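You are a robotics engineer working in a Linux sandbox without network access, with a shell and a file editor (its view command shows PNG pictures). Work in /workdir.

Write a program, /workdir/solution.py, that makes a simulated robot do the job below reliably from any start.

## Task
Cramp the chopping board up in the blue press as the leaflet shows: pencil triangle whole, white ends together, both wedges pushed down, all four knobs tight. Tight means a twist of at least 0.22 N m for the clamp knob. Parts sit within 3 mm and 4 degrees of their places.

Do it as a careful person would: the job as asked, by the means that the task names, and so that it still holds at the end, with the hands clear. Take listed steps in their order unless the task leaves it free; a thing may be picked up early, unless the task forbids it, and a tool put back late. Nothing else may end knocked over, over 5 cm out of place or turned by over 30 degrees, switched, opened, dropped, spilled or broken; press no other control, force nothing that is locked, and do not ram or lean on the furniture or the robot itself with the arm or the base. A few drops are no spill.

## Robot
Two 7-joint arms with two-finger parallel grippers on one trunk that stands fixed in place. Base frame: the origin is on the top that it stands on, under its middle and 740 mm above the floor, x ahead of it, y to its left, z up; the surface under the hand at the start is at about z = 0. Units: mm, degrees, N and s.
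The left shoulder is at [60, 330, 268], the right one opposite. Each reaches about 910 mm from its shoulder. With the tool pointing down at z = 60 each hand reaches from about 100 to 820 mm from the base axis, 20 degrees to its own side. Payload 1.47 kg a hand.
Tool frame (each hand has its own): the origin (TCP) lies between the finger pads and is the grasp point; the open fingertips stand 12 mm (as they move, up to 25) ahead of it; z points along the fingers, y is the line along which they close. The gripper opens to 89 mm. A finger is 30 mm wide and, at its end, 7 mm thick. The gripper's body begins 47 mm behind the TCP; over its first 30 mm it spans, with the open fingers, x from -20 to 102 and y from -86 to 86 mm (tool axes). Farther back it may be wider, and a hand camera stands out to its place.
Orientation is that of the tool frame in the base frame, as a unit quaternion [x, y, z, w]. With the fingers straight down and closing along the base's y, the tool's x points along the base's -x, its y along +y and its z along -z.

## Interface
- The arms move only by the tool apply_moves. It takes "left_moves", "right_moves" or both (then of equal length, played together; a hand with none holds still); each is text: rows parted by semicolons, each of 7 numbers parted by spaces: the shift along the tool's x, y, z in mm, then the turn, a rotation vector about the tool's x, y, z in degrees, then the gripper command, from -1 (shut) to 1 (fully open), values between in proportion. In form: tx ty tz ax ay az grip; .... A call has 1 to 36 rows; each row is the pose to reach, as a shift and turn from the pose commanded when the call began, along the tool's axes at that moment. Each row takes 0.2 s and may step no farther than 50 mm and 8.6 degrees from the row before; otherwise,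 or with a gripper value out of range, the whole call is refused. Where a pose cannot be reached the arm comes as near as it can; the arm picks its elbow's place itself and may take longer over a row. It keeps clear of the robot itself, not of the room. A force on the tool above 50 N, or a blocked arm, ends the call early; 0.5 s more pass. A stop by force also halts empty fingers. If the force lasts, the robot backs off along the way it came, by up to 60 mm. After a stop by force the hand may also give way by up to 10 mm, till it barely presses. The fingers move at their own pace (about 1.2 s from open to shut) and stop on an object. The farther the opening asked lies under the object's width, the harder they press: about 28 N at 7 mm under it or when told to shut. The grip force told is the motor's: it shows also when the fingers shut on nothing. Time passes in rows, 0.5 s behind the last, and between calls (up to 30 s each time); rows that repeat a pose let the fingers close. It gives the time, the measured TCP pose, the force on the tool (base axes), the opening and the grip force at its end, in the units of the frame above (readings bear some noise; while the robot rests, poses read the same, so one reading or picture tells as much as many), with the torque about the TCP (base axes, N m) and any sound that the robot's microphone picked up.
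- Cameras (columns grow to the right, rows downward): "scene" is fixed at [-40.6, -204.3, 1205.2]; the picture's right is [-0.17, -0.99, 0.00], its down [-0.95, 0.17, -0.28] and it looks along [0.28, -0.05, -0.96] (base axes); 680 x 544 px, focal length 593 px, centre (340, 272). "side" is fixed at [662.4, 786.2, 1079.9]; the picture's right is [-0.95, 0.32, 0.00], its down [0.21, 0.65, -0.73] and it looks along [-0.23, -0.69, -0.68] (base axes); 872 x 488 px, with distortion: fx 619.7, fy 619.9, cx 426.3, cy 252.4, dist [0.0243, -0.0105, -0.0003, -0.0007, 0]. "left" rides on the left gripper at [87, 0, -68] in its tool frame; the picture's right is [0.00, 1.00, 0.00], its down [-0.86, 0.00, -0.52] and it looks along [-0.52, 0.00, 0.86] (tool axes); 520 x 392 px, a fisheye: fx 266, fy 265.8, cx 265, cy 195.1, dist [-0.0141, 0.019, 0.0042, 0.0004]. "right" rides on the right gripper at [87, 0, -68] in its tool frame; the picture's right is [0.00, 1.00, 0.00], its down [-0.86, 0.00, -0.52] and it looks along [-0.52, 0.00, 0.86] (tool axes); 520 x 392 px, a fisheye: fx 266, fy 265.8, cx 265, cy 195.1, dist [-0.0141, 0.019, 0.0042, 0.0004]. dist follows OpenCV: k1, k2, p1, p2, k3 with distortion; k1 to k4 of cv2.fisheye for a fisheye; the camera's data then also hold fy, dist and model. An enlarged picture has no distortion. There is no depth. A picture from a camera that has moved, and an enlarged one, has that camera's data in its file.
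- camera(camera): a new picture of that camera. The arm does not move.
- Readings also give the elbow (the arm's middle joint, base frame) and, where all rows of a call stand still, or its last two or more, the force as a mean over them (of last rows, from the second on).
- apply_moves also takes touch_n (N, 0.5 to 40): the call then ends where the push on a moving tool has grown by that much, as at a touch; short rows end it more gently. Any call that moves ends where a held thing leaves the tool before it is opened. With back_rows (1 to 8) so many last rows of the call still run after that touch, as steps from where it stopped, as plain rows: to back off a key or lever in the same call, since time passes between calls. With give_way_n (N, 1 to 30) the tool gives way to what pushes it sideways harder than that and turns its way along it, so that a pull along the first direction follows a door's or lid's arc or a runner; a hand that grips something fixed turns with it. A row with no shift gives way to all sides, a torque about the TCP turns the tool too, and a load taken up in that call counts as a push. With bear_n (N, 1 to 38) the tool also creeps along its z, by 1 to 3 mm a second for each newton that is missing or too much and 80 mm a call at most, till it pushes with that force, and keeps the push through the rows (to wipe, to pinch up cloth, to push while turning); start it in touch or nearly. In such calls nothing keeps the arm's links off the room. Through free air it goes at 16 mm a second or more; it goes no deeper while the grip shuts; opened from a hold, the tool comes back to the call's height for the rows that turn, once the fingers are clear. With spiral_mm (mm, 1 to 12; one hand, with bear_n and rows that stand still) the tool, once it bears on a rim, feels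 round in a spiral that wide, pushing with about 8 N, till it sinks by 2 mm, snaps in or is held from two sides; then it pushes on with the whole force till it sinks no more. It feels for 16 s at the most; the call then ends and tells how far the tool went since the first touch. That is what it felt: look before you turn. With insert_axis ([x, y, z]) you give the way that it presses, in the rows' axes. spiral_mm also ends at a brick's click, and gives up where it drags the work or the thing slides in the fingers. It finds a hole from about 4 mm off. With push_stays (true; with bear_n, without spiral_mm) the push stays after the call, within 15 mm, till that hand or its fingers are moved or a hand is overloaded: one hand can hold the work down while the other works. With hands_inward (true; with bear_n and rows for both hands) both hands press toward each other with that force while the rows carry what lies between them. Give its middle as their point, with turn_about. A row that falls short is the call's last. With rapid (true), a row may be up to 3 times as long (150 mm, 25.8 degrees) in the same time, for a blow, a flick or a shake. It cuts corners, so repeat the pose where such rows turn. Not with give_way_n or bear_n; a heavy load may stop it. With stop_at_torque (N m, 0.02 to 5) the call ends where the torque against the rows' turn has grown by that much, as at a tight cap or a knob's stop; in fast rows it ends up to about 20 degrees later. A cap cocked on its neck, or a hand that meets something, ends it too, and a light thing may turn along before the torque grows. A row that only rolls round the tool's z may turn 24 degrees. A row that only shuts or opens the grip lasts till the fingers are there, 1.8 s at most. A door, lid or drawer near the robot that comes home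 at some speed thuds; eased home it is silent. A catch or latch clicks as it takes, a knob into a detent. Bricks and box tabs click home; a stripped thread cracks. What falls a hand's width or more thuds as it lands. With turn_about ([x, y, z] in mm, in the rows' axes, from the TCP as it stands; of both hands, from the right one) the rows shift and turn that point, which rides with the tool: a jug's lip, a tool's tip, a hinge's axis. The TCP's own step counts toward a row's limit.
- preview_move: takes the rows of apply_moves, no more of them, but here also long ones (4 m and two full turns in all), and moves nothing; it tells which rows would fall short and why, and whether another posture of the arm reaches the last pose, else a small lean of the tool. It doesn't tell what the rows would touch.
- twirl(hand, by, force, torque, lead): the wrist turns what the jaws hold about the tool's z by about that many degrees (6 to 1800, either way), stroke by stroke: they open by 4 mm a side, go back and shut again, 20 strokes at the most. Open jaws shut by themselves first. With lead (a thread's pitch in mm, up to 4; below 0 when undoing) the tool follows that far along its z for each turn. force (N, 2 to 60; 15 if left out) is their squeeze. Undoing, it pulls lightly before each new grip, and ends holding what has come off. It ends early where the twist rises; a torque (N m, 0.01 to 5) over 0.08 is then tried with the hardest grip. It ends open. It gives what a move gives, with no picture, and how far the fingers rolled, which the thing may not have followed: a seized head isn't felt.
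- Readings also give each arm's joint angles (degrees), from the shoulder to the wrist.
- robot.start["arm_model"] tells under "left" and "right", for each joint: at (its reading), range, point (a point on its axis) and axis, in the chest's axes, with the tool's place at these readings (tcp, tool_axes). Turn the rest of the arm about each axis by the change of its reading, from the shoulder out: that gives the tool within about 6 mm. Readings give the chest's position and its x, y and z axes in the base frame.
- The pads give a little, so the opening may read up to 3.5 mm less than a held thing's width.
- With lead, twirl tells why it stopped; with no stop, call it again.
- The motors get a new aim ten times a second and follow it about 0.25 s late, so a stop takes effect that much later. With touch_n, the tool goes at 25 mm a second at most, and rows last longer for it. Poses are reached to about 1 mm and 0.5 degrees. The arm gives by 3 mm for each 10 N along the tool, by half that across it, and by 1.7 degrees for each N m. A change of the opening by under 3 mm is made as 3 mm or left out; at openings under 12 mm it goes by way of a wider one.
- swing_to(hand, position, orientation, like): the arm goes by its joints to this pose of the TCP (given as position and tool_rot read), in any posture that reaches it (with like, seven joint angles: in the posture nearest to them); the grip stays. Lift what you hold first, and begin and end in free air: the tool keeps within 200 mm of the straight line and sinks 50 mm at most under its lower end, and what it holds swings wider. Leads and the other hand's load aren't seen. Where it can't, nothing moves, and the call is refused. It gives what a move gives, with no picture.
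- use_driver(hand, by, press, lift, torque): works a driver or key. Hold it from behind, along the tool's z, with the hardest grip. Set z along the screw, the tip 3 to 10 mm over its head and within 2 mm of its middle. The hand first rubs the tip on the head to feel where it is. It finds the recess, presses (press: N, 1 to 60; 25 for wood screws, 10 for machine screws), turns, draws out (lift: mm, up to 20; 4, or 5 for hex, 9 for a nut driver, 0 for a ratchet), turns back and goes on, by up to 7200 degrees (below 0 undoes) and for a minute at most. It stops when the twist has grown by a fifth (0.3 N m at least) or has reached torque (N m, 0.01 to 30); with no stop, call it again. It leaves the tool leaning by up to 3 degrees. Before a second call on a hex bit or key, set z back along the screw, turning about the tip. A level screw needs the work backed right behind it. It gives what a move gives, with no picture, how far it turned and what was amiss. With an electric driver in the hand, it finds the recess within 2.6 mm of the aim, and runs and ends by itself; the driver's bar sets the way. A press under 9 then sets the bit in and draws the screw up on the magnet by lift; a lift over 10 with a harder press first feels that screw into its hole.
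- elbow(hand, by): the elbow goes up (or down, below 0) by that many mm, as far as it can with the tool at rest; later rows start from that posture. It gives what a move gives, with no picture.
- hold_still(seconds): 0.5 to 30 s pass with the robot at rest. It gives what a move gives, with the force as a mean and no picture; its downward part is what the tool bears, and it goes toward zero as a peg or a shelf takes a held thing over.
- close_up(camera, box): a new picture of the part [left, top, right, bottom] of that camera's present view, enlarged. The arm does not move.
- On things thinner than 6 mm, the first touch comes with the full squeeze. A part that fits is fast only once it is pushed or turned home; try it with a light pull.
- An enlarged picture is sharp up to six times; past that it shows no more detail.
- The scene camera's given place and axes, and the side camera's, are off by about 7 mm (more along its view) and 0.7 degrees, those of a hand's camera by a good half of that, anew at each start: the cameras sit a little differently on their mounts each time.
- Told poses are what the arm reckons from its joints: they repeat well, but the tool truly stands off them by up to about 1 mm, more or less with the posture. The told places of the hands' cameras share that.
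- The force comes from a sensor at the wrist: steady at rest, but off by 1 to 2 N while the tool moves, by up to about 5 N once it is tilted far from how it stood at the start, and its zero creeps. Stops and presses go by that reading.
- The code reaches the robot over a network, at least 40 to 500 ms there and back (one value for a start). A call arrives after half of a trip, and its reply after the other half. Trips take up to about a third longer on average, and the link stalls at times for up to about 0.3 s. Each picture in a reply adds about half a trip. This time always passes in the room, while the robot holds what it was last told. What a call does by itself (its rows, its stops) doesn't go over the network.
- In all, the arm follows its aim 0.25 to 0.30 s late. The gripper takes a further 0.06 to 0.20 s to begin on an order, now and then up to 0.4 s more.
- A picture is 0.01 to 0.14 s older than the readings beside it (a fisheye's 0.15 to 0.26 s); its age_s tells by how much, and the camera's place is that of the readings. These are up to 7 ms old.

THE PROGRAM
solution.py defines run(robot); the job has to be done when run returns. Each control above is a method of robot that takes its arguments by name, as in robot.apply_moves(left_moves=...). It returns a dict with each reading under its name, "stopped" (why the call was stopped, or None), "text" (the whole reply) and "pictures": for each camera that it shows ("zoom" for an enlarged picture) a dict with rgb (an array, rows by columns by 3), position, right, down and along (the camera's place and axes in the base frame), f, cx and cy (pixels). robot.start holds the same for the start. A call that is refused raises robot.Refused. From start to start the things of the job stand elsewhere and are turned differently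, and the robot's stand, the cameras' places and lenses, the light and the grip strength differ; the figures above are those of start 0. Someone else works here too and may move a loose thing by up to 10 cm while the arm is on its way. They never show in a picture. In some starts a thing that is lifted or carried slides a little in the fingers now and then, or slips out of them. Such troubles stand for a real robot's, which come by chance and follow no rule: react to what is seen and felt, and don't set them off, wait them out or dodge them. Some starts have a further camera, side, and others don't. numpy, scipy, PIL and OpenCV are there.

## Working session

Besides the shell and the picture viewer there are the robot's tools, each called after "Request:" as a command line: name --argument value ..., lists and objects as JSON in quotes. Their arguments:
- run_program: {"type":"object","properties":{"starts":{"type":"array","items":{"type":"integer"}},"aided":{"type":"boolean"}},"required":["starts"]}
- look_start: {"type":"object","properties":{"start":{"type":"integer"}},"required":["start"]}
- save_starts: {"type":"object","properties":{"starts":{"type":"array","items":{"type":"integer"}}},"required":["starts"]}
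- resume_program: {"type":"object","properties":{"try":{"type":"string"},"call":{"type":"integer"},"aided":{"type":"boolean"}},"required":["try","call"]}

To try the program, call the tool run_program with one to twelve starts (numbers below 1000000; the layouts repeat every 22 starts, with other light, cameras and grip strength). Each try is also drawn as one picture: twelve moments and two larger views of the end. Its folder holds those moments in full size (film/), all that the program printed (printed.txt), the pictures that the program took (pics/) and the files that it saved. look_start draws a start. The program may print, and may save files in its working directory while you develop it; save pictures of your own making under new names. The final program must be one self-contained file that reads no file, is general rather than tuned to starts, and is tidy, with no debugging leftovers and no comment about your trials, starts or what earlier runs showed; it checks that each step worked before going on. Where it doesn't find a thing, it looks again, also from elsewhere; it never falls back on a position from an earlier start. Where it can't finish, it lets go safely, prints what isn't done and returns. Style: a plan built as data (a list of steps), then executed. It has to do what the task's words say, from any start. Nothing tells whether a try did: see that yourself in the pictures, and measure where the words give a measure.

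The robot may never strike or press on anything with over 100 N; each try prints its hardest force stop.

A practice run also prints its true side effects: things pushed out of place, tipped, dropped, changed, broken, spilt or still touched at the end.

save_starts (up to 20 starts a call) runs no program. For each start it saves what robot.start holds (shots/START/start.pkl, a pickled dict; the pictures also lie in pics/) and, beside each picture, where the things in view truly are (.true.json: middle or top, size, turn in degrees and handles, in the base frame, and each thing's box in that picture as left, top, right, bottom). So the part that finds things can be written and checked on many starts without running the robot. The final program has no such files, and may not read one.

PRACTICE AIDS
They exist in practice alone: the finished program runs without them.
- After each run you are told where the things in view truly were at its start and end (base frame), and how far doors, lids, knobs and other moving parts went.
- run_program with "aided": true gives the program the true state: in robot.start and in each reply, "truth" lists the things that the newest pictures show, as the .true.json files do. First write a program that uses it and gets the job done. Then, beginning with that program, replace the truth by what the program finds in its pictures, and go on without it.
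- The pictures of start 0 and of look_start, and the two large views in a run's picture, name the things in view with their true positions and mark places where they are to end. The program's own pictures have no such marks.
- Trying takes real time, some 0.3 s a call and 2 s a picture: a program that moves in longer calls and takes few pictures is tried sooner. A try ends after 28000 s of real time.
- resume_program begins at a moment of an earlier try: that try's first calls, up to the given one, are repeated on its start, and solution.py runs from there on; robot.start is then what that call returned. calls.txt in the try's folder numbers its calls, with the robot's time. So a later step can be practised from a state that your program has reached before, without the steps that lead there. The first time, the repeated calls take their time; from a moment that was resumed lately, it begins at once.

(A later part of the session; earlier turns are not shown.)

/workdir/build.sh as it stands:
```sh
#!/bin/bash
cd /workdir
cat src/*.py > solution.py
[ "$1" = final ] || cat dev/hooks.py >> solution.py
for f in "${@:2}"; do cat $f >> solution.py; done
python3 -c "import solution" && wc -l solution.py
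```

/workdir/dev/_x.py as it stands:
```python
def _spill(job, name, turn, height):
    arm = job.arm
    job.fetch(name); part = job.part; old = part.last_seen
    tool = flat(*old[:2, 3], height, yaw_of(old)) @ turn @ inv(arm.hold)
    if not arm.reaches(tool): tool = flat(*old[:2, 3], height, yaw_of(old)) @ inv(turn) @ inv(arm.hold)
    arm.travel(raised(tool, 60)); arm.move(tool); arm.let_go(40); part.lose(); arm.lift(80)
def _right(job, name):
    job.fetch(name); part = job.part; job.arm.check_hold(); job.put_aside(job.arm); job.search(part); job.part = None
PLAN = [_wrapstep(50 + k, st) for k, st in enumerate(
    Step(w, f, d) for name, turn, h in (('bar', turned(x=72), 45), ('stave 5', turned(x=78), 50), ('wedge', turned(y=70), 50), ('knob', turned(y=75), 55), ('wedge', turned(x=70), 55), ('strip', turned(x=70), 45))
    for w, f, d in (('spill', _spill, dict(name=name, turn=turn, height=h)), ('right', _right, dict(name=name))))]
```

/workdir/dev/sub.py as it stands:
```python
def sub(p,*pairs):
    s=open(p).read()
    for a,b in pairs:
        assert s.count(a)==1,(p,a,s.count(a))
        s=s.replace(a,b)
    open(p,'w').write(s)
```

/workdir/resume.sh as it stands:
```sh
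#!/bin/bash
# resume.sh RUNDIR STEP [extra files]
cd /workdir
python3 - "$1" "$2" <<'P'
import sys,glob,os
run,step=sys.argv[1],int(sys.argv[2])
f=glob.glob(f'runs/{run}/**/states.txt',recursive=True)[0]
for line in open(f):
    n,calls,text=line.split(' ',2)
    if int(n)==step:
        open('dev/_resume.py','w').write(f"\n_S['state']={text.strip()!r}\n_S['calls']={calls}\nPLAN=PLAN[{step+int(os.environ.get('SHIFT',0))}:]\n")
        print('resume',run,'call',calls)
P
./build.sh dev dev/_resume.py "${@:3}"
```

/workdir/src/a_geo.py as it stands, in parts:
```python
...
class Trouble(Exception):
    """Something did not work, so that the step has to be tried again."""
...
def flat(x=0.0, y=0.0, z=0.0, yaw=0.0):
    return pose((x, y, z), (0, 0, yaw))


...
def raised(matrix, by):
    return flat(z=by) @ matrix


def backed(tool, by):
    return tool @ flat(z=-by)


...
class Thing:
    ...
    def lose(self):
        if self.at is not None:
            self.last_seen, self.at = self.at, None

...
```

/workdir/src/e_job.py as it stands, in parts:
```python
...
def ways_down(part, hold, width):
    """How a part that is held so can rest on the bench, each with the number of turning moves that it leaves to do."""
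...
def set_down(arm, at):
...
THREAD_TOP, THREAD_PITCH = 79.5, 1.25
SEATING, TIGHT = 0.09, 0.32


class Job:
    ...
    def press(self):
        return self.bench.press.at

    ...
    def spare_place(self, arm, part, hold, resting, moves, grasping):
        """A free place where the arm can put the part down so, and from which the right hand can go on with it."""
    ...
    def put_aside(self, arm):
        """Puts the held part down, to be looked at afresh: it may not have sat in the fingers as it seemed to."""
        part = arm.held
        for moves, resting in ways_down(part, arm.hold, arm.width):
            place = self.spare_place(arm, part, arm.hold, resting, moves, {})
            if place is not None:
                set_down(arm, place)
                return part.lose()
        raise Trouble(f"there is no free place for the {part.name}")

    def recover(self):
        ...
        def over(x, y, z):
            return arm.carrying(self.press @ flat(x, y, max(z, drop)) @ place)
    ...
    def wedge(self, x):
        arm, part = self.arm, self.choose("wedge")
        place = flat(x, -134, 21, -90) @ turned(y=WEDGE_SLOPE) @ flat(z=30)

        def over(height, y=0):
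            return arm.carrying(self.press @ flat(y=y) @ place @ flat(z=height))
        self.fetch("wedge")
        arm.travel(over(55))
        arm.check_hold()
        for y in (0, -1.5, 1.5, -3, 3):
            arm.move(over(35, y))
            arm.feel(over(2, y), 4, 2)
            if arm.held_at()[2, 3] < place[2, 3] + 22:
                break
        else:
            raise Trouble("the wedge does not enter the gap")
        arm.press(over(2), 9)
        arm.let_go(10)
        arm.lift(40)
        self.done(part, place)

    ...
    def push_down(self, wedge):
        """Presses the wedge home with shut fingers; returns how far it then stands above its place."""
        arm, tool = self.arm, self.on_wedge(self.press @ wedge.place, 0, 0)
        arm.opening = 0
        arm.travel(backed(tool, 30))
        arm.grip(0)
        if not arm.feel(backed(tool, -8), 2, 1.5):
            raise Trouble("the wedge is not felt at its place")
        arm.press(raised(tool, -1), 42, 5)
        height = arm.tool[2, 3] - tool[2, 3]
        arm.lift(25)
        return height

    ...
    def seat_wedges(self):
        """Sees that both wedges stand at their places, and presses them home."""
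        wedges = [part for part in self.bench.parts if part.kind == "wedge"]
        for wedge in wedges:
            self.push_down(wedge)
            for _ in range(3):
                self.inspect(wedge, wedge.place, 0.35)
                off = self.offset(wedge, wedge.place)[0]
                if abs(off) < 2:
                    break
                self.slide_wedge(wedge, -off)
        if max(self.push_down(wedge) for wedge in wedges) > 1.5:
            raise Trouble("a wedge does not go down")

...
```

View /workdir/v/m.png

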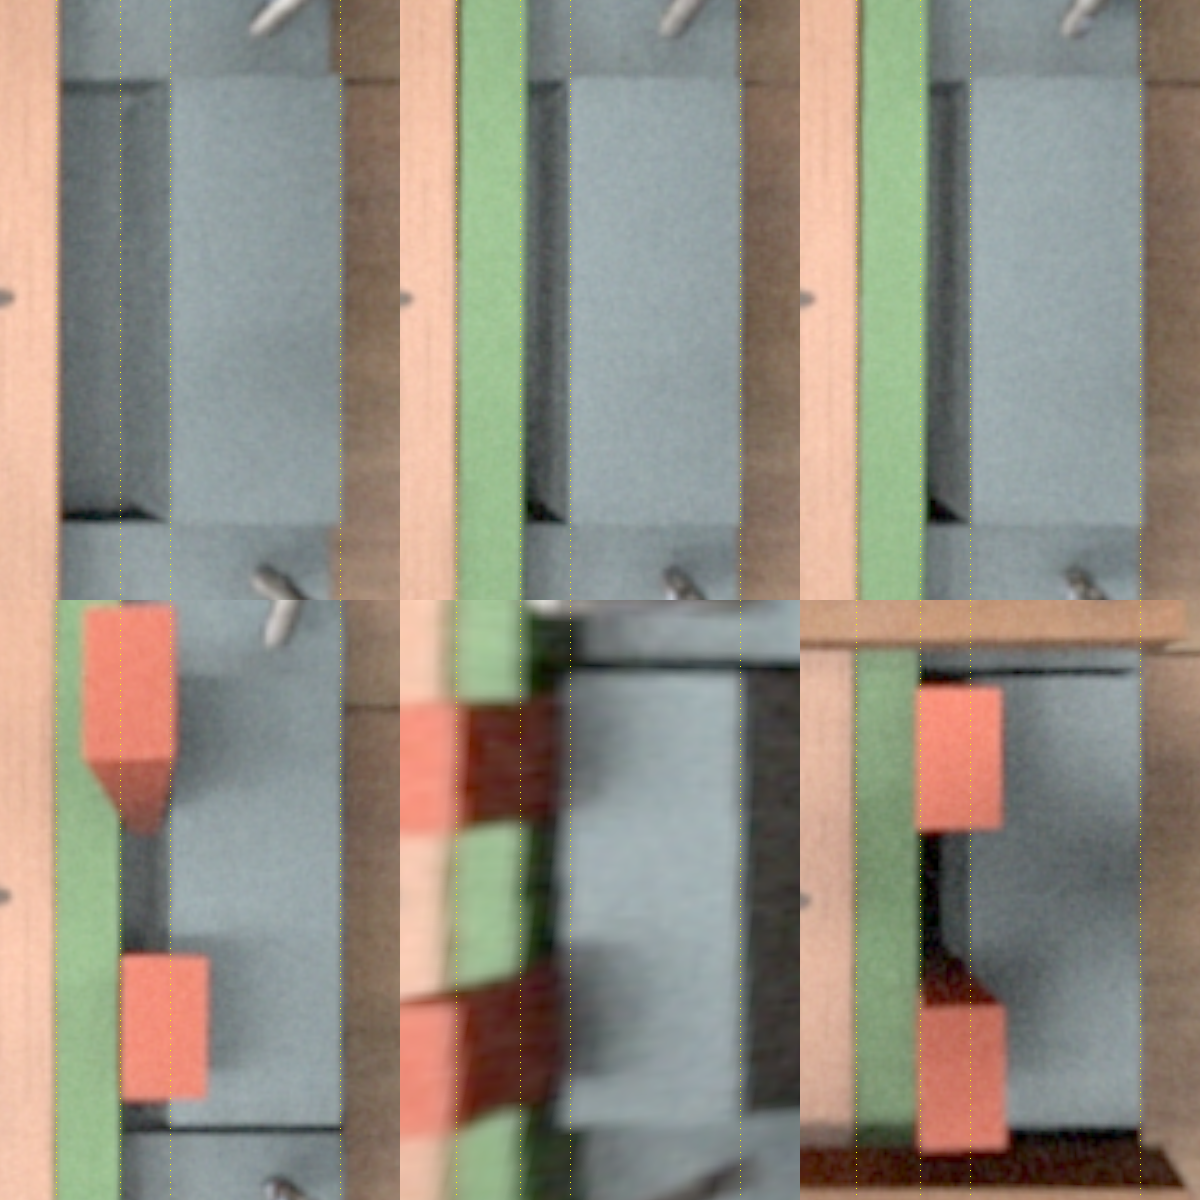

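```bash
cd /workdir
python3 - <<'P'
import sys; sys.path.insert(0,'dev')
from sub import sub
sub('src/e_job.py',
("        arm.press(over(2), 9)\n","        arm.press(over(0), 22, 2, -(self.press @ place)[:3, 2])\n"),
("        arm.press(raised(tool, -1), 42, 5)\n","        arm.press(backed(tool, -1), 42, 5, tool[:3, 2])\n"),
("""    part.lose()
    if not -2.5 < arm.width""","""    part.at, part.last_seen = None, grasp.at
    if not -2.5 < arm.width"""),
("""        for moves, resting in ways_down(part, arm.hold, arm.width):
            place = self.spare_place(arm, part, arm.hold, resting, moves, {})
            if place is not None:
                set_down(arm, place)
                return part.lose()
        raise Trouble(f"there is no free place for the {part.name}")
""","""        places = (self.spare_place(arm, part, arm.hold, resting, moves, {})
                  for moves, resting in ways_down(part, arm.hold, arm.width))
        set_down(arm, next((place for place in places if place is not None), part.last_seen))
        part.lose()
"""))
P
echo 'PLAN=PLAN[:3]' > dev/_x.py; ./resume.sh 026_start17 10 dev/_x.py; sed -n '260,270p' runs/026_start17/calls.txt | cut -c1-100; wc -l runs/026_start17/calls.txt; tail -2 runs/026_start17/printed.txt | head -1; grep ^END runs/026_start17/printed.txt
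```

```text
resume 026_start17 call 266
2045 solution.py
260 551.5 s camera
261 553.2 s apply_moves
262 553.4 s camera
263 555.2 s apply_moves
264 555.4 s camera
265 556.9 s apply_moves
266 557.1 s camera
267 559.6 s apply_moves
268 559.9 s camera
269 562.2 s apply_moves
270 563.1 s apply_moves
836 runs/026_start17/calls.txt

END calls 836 pics 67 t1744.0 real2152
```

Request:
resume_program --try "026_start17" --call 266

```text
start 17: the program ran to its end; ended at 736 s after 97 calls; force stops 0; side effects: none; picture: runs/029_start17/film.png
truly, at the start (base frame, mm): marked stave middle [299.0, -593.0, 10.0], turned -89.0 degrees; marked stave middle [323.0, -39.0, 10.0], turned 90.0 degrees; marked stave middle [305.0, -522.0, 10.0], turned -86.0 degrees; marked stave middle [283.0, 131.0, 10.0], turned -91.0 degrees; marked stave middle [323.0, -662.0, 10.0], turned 92.0 degrees; marked stave middle [312.0, 29.0, 10.0], turned -90.0 degrees; green packing strip middle [473.0, -224.0, 9.0], turned 0.0 degrees; clamping bar middle [399.0, 187.0, 11.0], turned 0.0 degrees; red wedge middle [290.0, 309.0, 30.0], turned -132.0 degrees; green packing strip middle [548.0, -214.0, 9.0], turned -177.0 degrees; clamping bar middle [380.0, -744.0, 11.0], turned -177.0 degrees; red wedge middle [533.0, -77.0, 30.0], turned 68.0 degrees; clamp knob middle [568.0, -650.0, 15.0], turned 85.0 degrees; clamp knob middle [532.0, -477.0, 15.0], turned -136.0 degrees; clamp knob middle [491.0, -664.0, 15.0], turned -48.0 degrees; clamp knob middle [498.0, 131.0, 15.0], turned -110.0 degrees
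truly, at the end (base frame, mm): marked stave middle [316.0, -161.0, 40.0], turned -90.0 degrees; marked stave middle [315.0, -200.0, 40.0], turned -90.0 degrees; marked stave middle [316.0, -241.0, 40.0], turned -90.0 degrees; marked stave middle [316.0, -283.0, 40.0], turned -90.0 degrees; marked stave middle [315.0, -324.0, 40.0], turned -90.0 degrees; marked stave middle [316.0, -363.0, 40.0], turned -90.0 degrees; green packing strip middle [316.0, -136.0, 39.0], turned -90.0 degrees; clamping bar middle [399.0, 187.0, 11.0], turned 0.0 degrees; red wedge middle [283.0, -406.0, 50.0], turned 90.0 degrees; green packing strip middle [316.0, -392.0, 39.0], turned 90.0 degrees; clamping bar middle [380.0, -744.0, 11.0], turned -177.0 degrees; red wedge middle [351.0, -406.0, 50.0], turned -90.0 degrees; clamp knob middle [568.0, -650.0, 15.0], turned 85.0 degrees; clamp knob middle [532.0, -477.0, 15.0], turned -136.0 degrees; clamp knob middle [491.0, -664.0, 15.0], turned -48.0 degrees; clamp knob middle [498.0, 131.0, 15.0], turned -110.0 degrees
```

```bash
cd /workdir; grep -vE 'look|travel|elbow|lose|pick_up|locate|check_hold|fetch|^$' runs/029_start17/printed.txt | sed -E 's/ y-?[0-9.]+ t[0-9.]+\)/)/g; s/right //; s/-> None \|//' | cut -c1-135
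```

```text
#266 t0 ===== 10 drive the back wedge {'x': 34} real0
#270   grip(50.00)  (533.4,-77.1,97.7) f[ 0.   0.3 -0.2] m[-6 -1  0] w50.4
#271   feel((534.0,-77.0,67.1) 5 5) -> False | (534.4,-76.8,66.6) f[-0.2  0.1 -0.2] m[-3 -2  0] w50.4
#272   grip(0)  (534.4,-76.8,66.7) f[-0.3  0.1  0.2] m[-1 -3 -1] w30.1
#278   feel((349.6,-410.2,88.2) 4 2) -> True | (349.5,-411.7,102.6) f[-0.1  0.4  0.4] m[-8 -6 -1] w30.1 part(33.8,-138.1,67.3)
#279   shift([ 0.1  0.4 -2.5])  (349.6,-411.3,102.6) f[-2.6 -0.2  4.9] m[-12   3   0] w30.1 part(33.8,-137.7,67.3)
#280   shift([-0.5  0.1 -2.5])  (350.2,-412.0,101.1) f[-3.5  0.2  8.6] m[-2 12  1] w30.1 part(34.5,-138.4,65.8)
#281   shift([-1.1  0.8 -2.4])  (350.6,-411.1,99.6) f[-1.4  0.2  9.3] m[-1  3  1] w30.1 part(35.1,-137.5,64.3)
#282   shift([-1.   0.3 -2.5])  (350.1,-411.2,97.5) f[-0.2  0.   9.2] m[ 1 -7 -1] w30.1 part(34.7,-137.6,62.2)
#283   shift([-0.4  0.4 -2.5])  (350.3,-411.0,96.0) f[0.  0.2 9.5] m[-3 -2 -1] w30.1 part(34.9,-137.4,60.7)
#284   shift([-0.5  0.4 -2.5])  (349.8,-410.5,93.1) f[ 1.1 -1.9  8.3] m[-14  -6   2] w30.1 part(34.5,-137.0,57.8)
#285   shift([ 0.1 -0.2 -2.5])  (350.0,-410.8,90.0) f[ 0.1 -0.1  9.9] m[-11  -6   1] w30.1 part(34.6,-137.3,54.7)
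#286   shift([-0.2  0.5 -2.5])  (349.8,-410.4,89.3) f[ 0.6 -1.8 11.1] m[-13   1   4] w30.1 part(34.5,-137.0,54.0)
#287   shift([ 0.  -0.  -2.5])  (350.0,-410.4,88.1) f[-0.6 -1.6 14.4] m[ 0 10  2] w30.1 part(34.6,-136.8,52.8)
#288   shift([-0.4  0.1 -1.4])  (350.3,-410.5,87.5) f[-1.4 -1.5 16.5] m[ 6 15  1] w30.1 part(34.9,-136.8,52.2)
#289   shift([-0.7  0.2 -1.4])  (350.2,-410.6,86.5) f[-0.3 -1.3 17.2] m[15 16  0] w30.1 part(34.9,-137.0,51.2)
#290   shift([ 5.2 -1.8  9. ])  (350.4,-410.7,86.4) f[ 0.4  0.  -0.2] m[  2 -15  -1] w30.1 part(34.9,-137.0,51.1)
#291   grip(40.10)  (350.5,-410.7,86.3) f[-0.1 -0.2 -0.2] m[ 2 -1  0] w40.0
#292 t597 ===== 11 drive the front wedge {'x': -34} real45
#297   grip(50.00)  (292.0,309.8,97.0) f[-0.2 -0.2  0. ] m[ 3 -3 -1] w49.9
#298   feel((291.9,309.8,67.1) 5 5) -> False | (292.0,309.8,66.6) f[0.2 0.1 0.1] m[-2  2  0] w49.9
#299   grip(0)  (292.1,309.8,66.9) f[0.2 0.1 0.1] m[-3  1  0] w30.1
#306   feel((281.5,-410.2,88.4) 4 2) -> True | (281.8,-411.1,98.1) f[-1.  -2.8  0.1] m[-10   6   0] w30.1 part(-33.7,-137.7,62.6)
#307   shift([-0.2  0.3 -2.5])  (281.8,-411.5,98.0) f[-0.8 -1.5  4.1] m[4 5 1] w30.1 part(-33.7,-138.0,62.5)
#308   shift([-0.2  0.9 -2.4])  (281.8,-411.3,98.0) f[-4.9 -2.7 11.6] m[-2 18  3] w30.1 part(-33.7,-137.9,62.5)
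#309   shift([-1.   0.6 -2.5])  (281.9,-411.5,97.8) f[-4.7 -2.3 15.1] m[ 3 20  3] w30.1 part(-33.5,-138.0,62.3)
#310   shift([-1.   0.8 -1.3])  (282.0,-411.2,97.0) f[-3.4 -3.4 15.6] m[-2 16  1] w30.1 part(-33.3,-137.8,61.5)
#311   shift([-0.8  0.4 -1.4])  (282.0,-411.1,96.3) f[-1.7 -3.2 16.1] m[1 6 1] w30.1 part(-33.1,-137.7,60.8)
#312   shift([-0.5  0.5 -1.4])  (281.9,-411.3,95.7) f[-1.5 -3.  17. ] m[-1  5  0] w30.1 part(-33.1,-137.9,60.2)
#313   shift([-0.4  0.7 -1.3])  (281.8,-409.9,94.3) f[ 0.  -1.  16.9] m[-16  -8   1] w30.1 part(-33.1,-136.6,58.8)
#314   shift([-0.   0.2 -1.4])  (282.0,-409.8,93.2) f[-0.1 -1.1 18.1] m[-14  -3   2] w30.1 part(-32.9,-136.5,57.7)
#315   shift([-0.2  0.2 -1.4])  (281.9,-409.6,92.0) f[-0.2 -1.1 18.2] m[-15   1   3] w30.1 part(-33.0,-136.3,56.5)
#316   shift([-0.1  0.1 -1.4])  (282.0,-409.6,90.9) f[-0.9 -0.9 20.3] m[-13   6  11] w30.1 part(-33.0,-136.3,55.4)
#317   shift([-0.3  0.2 -1.4])  (281.9,-409.6,90.5) f[ 0.3 -0.3 21. ] m[-6 -2 12] w30.1 part(-33.0,-136.3,55.0)
#318   shift([-0.   0.4 -1.4])  (282.1,-409.3,90.0) f[-1.  -2.4 23.2] m[-9  1 11] w30.1 part(-32.7,-136.0,54.5)
#319   shift([-0.4 -0.3 -0. ])  (282.1,-409.2,89.9) f[-0.8 -2.2 22.5] m[-10   0  10] w30.1 part(-32.7,-135.9,54.4)
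#320   shift([-0.4 -0.3 -0. ])  (281.9,-409.4,89.6) f[ 2.6 -0.2 20.4] m[ 4 -7  9] w30.1 part(-32.9,-136.0,54.1)
#321   shift([ 0.4  0.3 -1.4])  (282.1,-409.7,89.2) f[-0.7  0.  23.9] m[6 5 9] w30.1 part(-32.8,-136.2,53.7)
#322   shift([ 5.7 -3.6 12.3])  (282.5,-409.7,89.1) f[ 0.5 -0.1  0.2] m[-10 -23   6] w30.1 part(-32.7,-136.3,53.6)
#323   grip(40.10)  (281.6,-409.7,89.0) f[-0.1  0.3 -0.1] m[-6 -2 -1] w40.0
#324 t654 ===== 12 push both wedges down {} real117
#324 t654 >> push_down(wedge(281.7,-405.8,50.9))
#326   grip(0)  (282.2,-412.9,134.8) f[ 0.   0.3 -0.1] m[-4  0 -1] w0.0
#327   feel((281.7,-409.7,97.2) 2 1.50) -> True | (282.0,-410.9,107.3) f[-0.5  0.5  0.7] m[-5  0  0] w0.0
#328   shift([-0.2  0.5 -2.5])  (282.4,-410.8,107.1) f[-2.1 -1.3  4.5] m[-12   0  -2] w0.0
#329   shift([-0.8  0.1 -2.5])  (282.5,-411.1,107.0) f[-4.1 -0.4 11.2] m[-18   5  -1] w0.0
#330   shift([-1.3  0.6 -2.5])  (282.2,-411.2,106.3) f[-1.9 -1.7 12.7] m[-15   1   1] w0.0
#331   shift([-0.6  0.5 -2.1])  (282.9,-412.3,105.6) f[-1.2 -5.4 14.6] m[-2  8  9] w0.0
#332   shift([-1.   0.5 -1.5])  (282.9,-412.1,105.6) f[-0.4 -5.9 16.1] m[-4  3  6] w0.0
#333   shift([-0.8  0.3 -1.5])  (282.6,-412.0,104.0) f[-1.3 -6.  17.6] m[-3  5  5] w0.0
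#334   shift([ 5.2 -3.7  9.3])  (282.7,-412.0,104.1) f[-0.1  0.4  0.6] m[-3  0  0] w0.0
#335   push_down(wedge(281.7,-405.8,50.9)) -> -1.11 
#339   inspect(wedge(281.7,-405.8,50.9) (-34.0,-136.5,50.9) 0.35) -> None [ 2.  -0.5  0.   0.2] sup 1.00 0.61 0.76 1.00 0.38 0.48 0.45
#339 t682 >> push_down(wedge(349.7,-405.8,50.9))
#343   grip(0)  (348.9,-413.0,135.6) f[ 0.3  0.5 -0.1] m[-7  3  0] w0.0
#345   feel((349.7,-409.7,97.2) 2 1.50) -> True | (350.5,-410.5,104.1) f[ 0.1 -0.2  0.2] m[1 1 0] w0.0
#346   shift([0. 0. 0.])  (349.3,-410.5,104.1) f[-0.4  0.1  0.1] m[-4 -5 -1] w0.0
#347   push_down(wedge(349.7,-405.8,50.9)) -> -1.11 
#349   inspect(wedge(349.7,-405.8,50.9) (34.0,-136.5,50.9) 0.35) -> None [1.6 0.5 0.  0. ] sup 1.00 1.00 0.70 0.83 0.51 0.47 0.50
#349 t707 >> push_down(wedge(283.7,-406.3,50.9))
#352   grip(0)  (281.5,-412.7,135.3) f[-0.2  0.5  0. ] m[-7 -3  0] w0.0
#354   feel((281.7,-409.7,97.2) 2 1.50) -> True | (281.5,-410.4,104.6) f[0.1 0.6 0.3] m[-2  3  1] w0.0
#355   shift([ 0.2  0.2 -1.4])  (281.6,-410.5,104.5) f[-0.7  0.6  2.6] m[-2  1  1] w0.0
#356   shift([-0.1 -0.3  1.3])  (281.6,-410.4,104.6) f[-0.1  0.2 -0.2] m[-3 -2  0] w0.0
#357   push_down(wedge(283.7,-406.3,50.9)) -> -0.61 
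#357 t724 >> push_down(wedge(351.4,-405.3,50.9))
#359   grip(0)  (350.1,-412.8,134.9) f[-0.2  0.1  0. ] m[-2 -4  0] w0.0
#361   feel((349.7,-409.7,97.2) 2 1.50) -> True | (349.1,-409.9,104.3) f[-0.2  0.2  0. ] m[-5 -3 -1] w0.0
#362   shift([0. 0. 0.])  (349.1,-410.0,104.3) f[0.  0.3 0.1] m[-4  0  0] w0.0
#363   push_down(wedge(351.4,-405.3,50.9)) -> -0.91 
The board is cramped up.
END calls 363 pics 6 t735.6 real204
```

```bash
cd /workdir; sed -i 's/if abs(off) < 2:/if abs(off) < 1.0:/' src/e_job.py; ./resume.sh 026_start17 10 dev/_x.py
```

```text
resume 026_start17 call 266
2045 solution.py
```

Request:
resume_program --try "026_start17" --call 266

```text
start 17: the program ran to its end; ended at 804 s after 141 calls; force stops 0; side effects: none; picture: runs/030_start17/film.png
truly, at the start (base frame, mm): marked stave middle [299.0, -593.0, 10.0], turned -89.0 degrees; marked stave middle [323.0, -39.0, 10.0], turned 90.0 degrees; marked stave middle [305.0, -522.0, 10.0], turned -86.0 degrees; marked stave middle [283.0, 131.0, 10.0], turned -91.0 degrees; marked stave middle [323.0, -662.0, 10.0], turned 92.0 degrees; marked stave middle [312.0, 29.0, 10.0], turned -90.0 degrees; green packing strip middle [473.0, -224.0, 9.0], turned 0.0 degrees; clamping bar middle [399.0, 187.0, 11.0], turned 0.0 degrees; red wedge middle [290.0, 309.0, 30.0], turned -132.0 degrees; green packing strip middle [548.0, -214.0, 9.0], turned -177.0 degrees; clamping bar middle [380.0, -744.0, 11.0], turned -177.0 degrees; red wedge middle [533.0, -77.0, 30.0], turned 68.0 degrees; clamp knob middle [568.0, -650.0, 15.0], turned 85.0 degrees; clamp knob middle [532.0, -477.0, 15.0], turned -136.0 degrees; clamp knob middle [491.0, -664.0, 15.0], turned -48.0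 degrees; clamp knob middle [498.0, 131.0, 15.0], turned -110.0 degrees
truly, at the end (base frame, mm): marked stave middle [316.0, -161.0, 40.0], turned -90.0 degrees; marked stave middle [315.0, -200.0, 40.0], turned -90.0 degrees; marked stave middle [316.0, -241.0, 40.0], turned -90.0 degrees; marked stave middle [316.0, -283.0, 40.0], turned -90.0 degrees; marked stave middle [315.0, -324.0, 40.0], turned -90.0 degrees; marked stave middle [316.0, -363.0, 40.0], turned -90.0 degrees; green packing strip middle [316.0, -136.0, 39.0], turned -90.0 degrees; clamping bar middle [399.0, 187.0, 11.0], turned 0.0 degrees; red wedge middle [282.0, -406.0, 50.0], turned 90.0 degrees; green packing strip middle [316.0, -392.0, 39.0], turned 90.0 degrees; clamping bar middle [380.0, -744.0, 11.0], turned -177.0 degrees; red wedge middle [349.0, -406.0, 50.0], turned -90.0 degrees; clamp knob middle [568.0, -650.0, 15.0], turned 85.0 degrees; clamp knob middle [532.0, -477.0, 15.0], turned -136.0 degrees; clamp knob middle [491.0, -664.0, 15.0], turned -48.0 degrees; clamp knob middle [498.0, 131.0, 15.0], turned -110.0 degrees
```

```bash
cd /workdir; awk '/===== 12/,0' runs/030_start17/printed.txt | grep -vE 'look|travel|elbow|lose|pick_up|locate|check_hold|fetch|^$' | sed -E 's/ y-?[0-9.]+ t[0-9.]+\)/)/g; s/right //; s/-> None \|//' | cut -c1-110
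```

```text
#321 t651 ===== 12 push both wedges down {} real104
#321 t651 >> push_down(wedge(281.7,-405.8,50.9))
#323   grip(0)  (281.8,-412.7,135.0) f[-0.2 -0.1  0.2] m[ 0 -5 -1] w0.0
#325   feel((281.7,-409.7,97.2) 2 1.50) -> True | (281.9,-409.9,104.9) f[-0.6  0.1  0.7] m[ 3 -4  0] w0.0
#326   shift([-0.1 -0.2 -1.4])  (282.1,-410.0,104.9) f[-0.8  0.6  2.7] m[ 3 -3  1] w0.0
#327   shift([-0.3  0.  -1.4])  (282.1,-410.1,104.9) f[-1.1  2.4  7.1] m[8 0 3] w0.0
#328   shift([-0.4  0.5 -1.4])  (282.1,-410.1,104.9) f[-2.2  2.8  9.7] m[16  4  4] w0.0
#329   shift([-0.6  0.7 -1.3])  (282.2,-409.9,104.8) f[-2.9  1.3 13.4] m[17  4  4] w0.0
#330   shift([-0.8  0.3 -1.4])  (282.2,-409.8,104.7) f[-4.2  1.8 16. ] m[20  4  5] w0.0
#331   shift([-1.   0.4 -1.4])  (282.2,-409.9,104.7) f[-2.6  2.7 17.5] m[20  4  4] w0.0
#332   shift([-0.7  0.6 -1.4])  (282.2,-409.7,104.7) f[-1.9  1.2 18.7] m[14  2  4] w0.0
#333   shift([-0.6  0.2 -1.4])  (282.1,-409.7,104.6) f[-1.3  2.  22.9] m[23  6  6] w0.0
#334   shift([ 4.6 -2.5 10.7])  (282.3,-409.6,104.7) f[-0.1  0.1  0.6] m[ 7 -1  0] w0.0
#335   push_down(wedge(281.7,-405.8,50.9)) -> -0.51 
#339   inspect(wedge(281.7,-405.8,50.9) (-34.0,-136.5,50.9) 0.35) -> None [ 0.6 -0.3  0.   0.1] sup 1.00 1.00 
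#339 t682 >> push_down(wedge(349.7,-405.8,50.9))
#343   grip(0)  (350.4,-412.5,134.9) f[-0.2  0.1 -0.4] m[ 0 -4 -1] w0.0
#345   feel((349.7,-409.7,97.2) 2 1.50) -> True | (350.3,-410.0,104.7) f[-0.1  0.2 -0.2] m[-5 -2  0] w0.0
#346   shift([-0.4 -0.1 -1.4])  (350.0,-410.2,104.7) f[1.3 0.  2.6] m[-6 -7  1] w0.0
#347   shift([ 0.1  0.  -1.4])  (350.0,-410.5,104.6) f[-1.8  0.8  8.1] m[-2  5  2] w0.0
#348   shift([-0.5  0.5 -1.4])  (350.0,-410.3,104.6) f[-1.3 -0.3  9.7] m[-3  3  0] w0.0
#349   shift([ 0.5 -0.7  4.1])  (349.4,-410.4,104.5) f[-0.2  0.1  1.1] m[-5  1  0] w0.0
#350   push_down(wedge(349.7,-405.8,50.9)) -> -0.71 
#352   inspect(wedge(349.7,-405.8,50.9) (34.0,-136.5,50.9) 0.35) -> None [1.1 0.5 0.  0.1] sup 1.00 1.00 0.76 
#352 t710 >> slide_wedge(wedge(350.8,-405.3,50.9) -1.06)
#354   grip(40)  (350.7,-410.8,122.7) f[ 0.   0.4 -0.2] m[-6  0  0] w40.3
#355   feel((350.8,-409.3,97.8) 5) -> False | (350.8,-409.2,97.2) f[-0.3  0.2 -0.1] m[-2 -5 -1] w40.3
#356   grip(0)  (350.5,-409.3,97.2) f[-1.6  0.2  0.1] m[ 0 -4 -1] w30.1
#357   shift([-1.4  0.   0. ])  (350.3,-409.2,97.2) f[ 2.4  0.3 -0.2] m[ 0 -8 -1] w30.1
#358   shift([-1.4 -0.  -0.1])  (349.6,-409.1,97.1) f[ 4.1  0.8 -0.4] m[  2 -27  -6] w30.1
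#359   shift([ 1.9  0.2 -0. ])  (349.9,-409.2,97.1) f[ 1.   0.2 -0.3] m[  2 -16  -4] w30.1
#360   grip(40)  (350.0,-409.2,97.0) f[0.1 0.3 0.1] m[-5  0  1] w40.0
#363   inspect(wedge(350.8,-405.3,50.9) (34.0,-136.5,50.9) 0.35) -> None [1.3 0.4 0.  0. ] sup 1.00 1.00 0.67 
#363 t731 >> slide_wedge(wedge(351.0,-405.4,50.9) -1.30)
#365   grip(40)  (351.1,-411.4,122.9) f[-0.2 -0.1 -0.2] m[ 1 -4 -1] w40.0
#366   feel((351.0,-409.3,97.8) 5) -> False | (351.3,-409.2,98.1) f[-0.1  0.1  0.2] m[-1 -2  0] w40.0
#367   grip(0)  (350.7,-408.9,97.9) f[-2.6  0.2  0.4] m[-1 10  0] w30.1
#368   shift([-1.4  0.   0. ])  (350.4,-408.9,97.9) f[2.  0.4 0. ] m[-2 -3 -2] w30.1
#369   shift([-1.4  0.  -0.1])  (349.9,-409.2,97.9) f[4.5 0.5 0. ] m[  5 -25  -6] w30.1
#370   shift([-1.4  0.3 -0.1])  (349.4,-409.2,98.0) f[ 6.3  1.1 -0.3] m[  7 -44  -8] w30.1
#371   shift([ 2.9 -0.6  0.3])  (350.0,-409.2,98.0) f[1.  0.6 0.3] m[ -2 -12  -1] w30.1
#372   grip(40)  (350.1,-409.2,98.0) f[-0.1  0.3 -0.1] m[-4 -1  0] w40.0
#375   inspect(wedge(351.0,-405.4,50.9) (34.0,-136.5,50.9) 0.35) -> None [1.5 0.5 0.  0.1] sup 1.00 1.00 0.70 
#375 t752 >> slide_wedge(wedge(351.2,-405.4,50.9) -1.45)
#377   grip(40)  (351.0,-411.3,122.7) f[0.1 0.4 0. ] m[-5 -1  0] w39.7
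#378   feel((351.2,-409.3,97.8) 5) -> False | (351.3,-408.8,98.0) f[ 0.1 -0.1 -0.1] m[1 0 0] w39.7
#379   grip(0)  (350.8,-408.8,97.9) f[-2.3  0.5  0. ] m[-2  2  1] w30.1
#380   shift([-1.5  0.   0. ])  (350.7,-409.1,97.9) f[ 1.   2.5 -0.3] m[ 7 -5  2] w30.1
#381   shift([-1.4  0.6 -0.1])  (350.0,-408.9,97.6) f[3.3 0.5 0.2] m[  5 -21   1] w30.1
#382   shift([-1.4  0.1  0.3])  (348.5,-409.0,98.4) f[3.9 0.6 0. ] m[ -7 -25   1] w30.1
#383   shift([ 2.  -0.9  0.3])  (348.9,-409.4,98.4) f[ 0.4  2.8 -0.2] m[ 10 -20   2] w30.1
#384   grip(40)  (349.2,-409.5,98.6) f[-0.3  0.4 -0.1] m[-6 -5 -1] w40.0
#385 t769 >> push_down(wedge(282.3,-406.1,50.9))
#388   grip(0)  (282.4,-413.0,134.8) f[-0.1  0.3 -0.1] m[-4 -3  0] w0.0
#390   feel((281.7,-409.7,97.2) 2 1.50) -> True | (281.9,-410.4,104.8) f[0.  0.2 0.1] m[-2 -1  0] w0.0
#391   shift([-0.1  0.2 -1.4])  (282.0,-410.5,104.7) f[-0.9  0.3  2.6] m[ 5 -1  1] w0.0
#392   shift([-0.4  0.3 -1.4])  (282.0,-410.3,104.7) f[-1.6 -1.4  7. ] m[9 0 1] w0.0
#393   shift([-0.5 -0.1 -1.4])  (282.0,-410.4,104.6) f[-2.5  2.   9.9] m[11  3  1] w0.0
#394   shift([-0.7  0.7 -1.3])  (282.0,-410.2,104.6) f[-1.6  0.1 10.7] m[11  2  1] w0.0
#395   shift([ 1.8 -1.   5.3])  (282.0,-410.1,104.7) f[-0.4  0.4  0.8] m[ 2 -5  1] w0.0
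#396   push_down(wedge(282.3,-406.1,50.9)) -> -0.51 
#396 t787 >> push_down(wedge(351.2,-405.4,50.9))
#398   grip(0)  (350.4,-412.6,135.2) f[-0.1  0.2 -0.2] m[-3 -2  0] w0.0
#400   feel((349.7,-409.7,97.2) 2 1.50) -> True | (349.8,-411.2,105.5) f[-0.4 -0.2  0.7] m[-6 -2 -1] w0.0
#401   shift([-0.   0.7 -1.3])  (350.1,-410.1,105.3) f[-0.6 -0.6  2.3] m[-4  3 -1] w0.0
#402   shift([-0.3 -0.1 -1.4])  (350.1,-410.1,105.2) f[-1.1 -1.3  6. ] m[-7  3 -2] w0.0
#403   shift([-0.4 -0.2 -1.4])  (350.3,-410.4,105.1) f[-1.8  0.5  8.2] m[ 1  2 -1] w0.0
#404   shift([-0.7  0.4 -1.4])  (350.3,-410.3,105.1) f[-0.7 -0.3 10.3] m[-3  5 -1] w0.0
#405   shift([-0.5  0.2 -1.4])  (350.1,-410.2,104.3) f[-1.1 -0.2 12.8] m[-1  5 -1] w0.0
#406   shift([2.1 0.  5.7])  (350.1,-409.4,104.4) f[-0.5 -0.3  0.6] m[ 0 -5 -1] w0.0
#407   push_down(wedge(351.2,-405.4,50.9)) -> -0.81 
The board is cramped up.
END calls 407 pics 8 t804.1 real298
```

```bash
cd /workdir; python3 - <<'P'
import sys; sys.path.insert(0,'dev')
from sub import sub
sub('src/e_job.py',
("if abs(off) < 1.0:","if abs(off) < 1.7:"),
("        arm.press(over(0), 22, 2, -(self.press @ place)[:3, 2])\n","        arm.press(flat(-OUTWARD_CREEP) @ over(0), 22, 2, -(self.press @ place)[:3, 2])\n"),
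("SEATING, TIGHT = 0.09, 0.32\n","SEATING, TIGHT = 0.09, 0.32\nOUTWARD_CREEP = 0.8\n"))
P
./build.sh dev
```

```text
2041 solution.py
```

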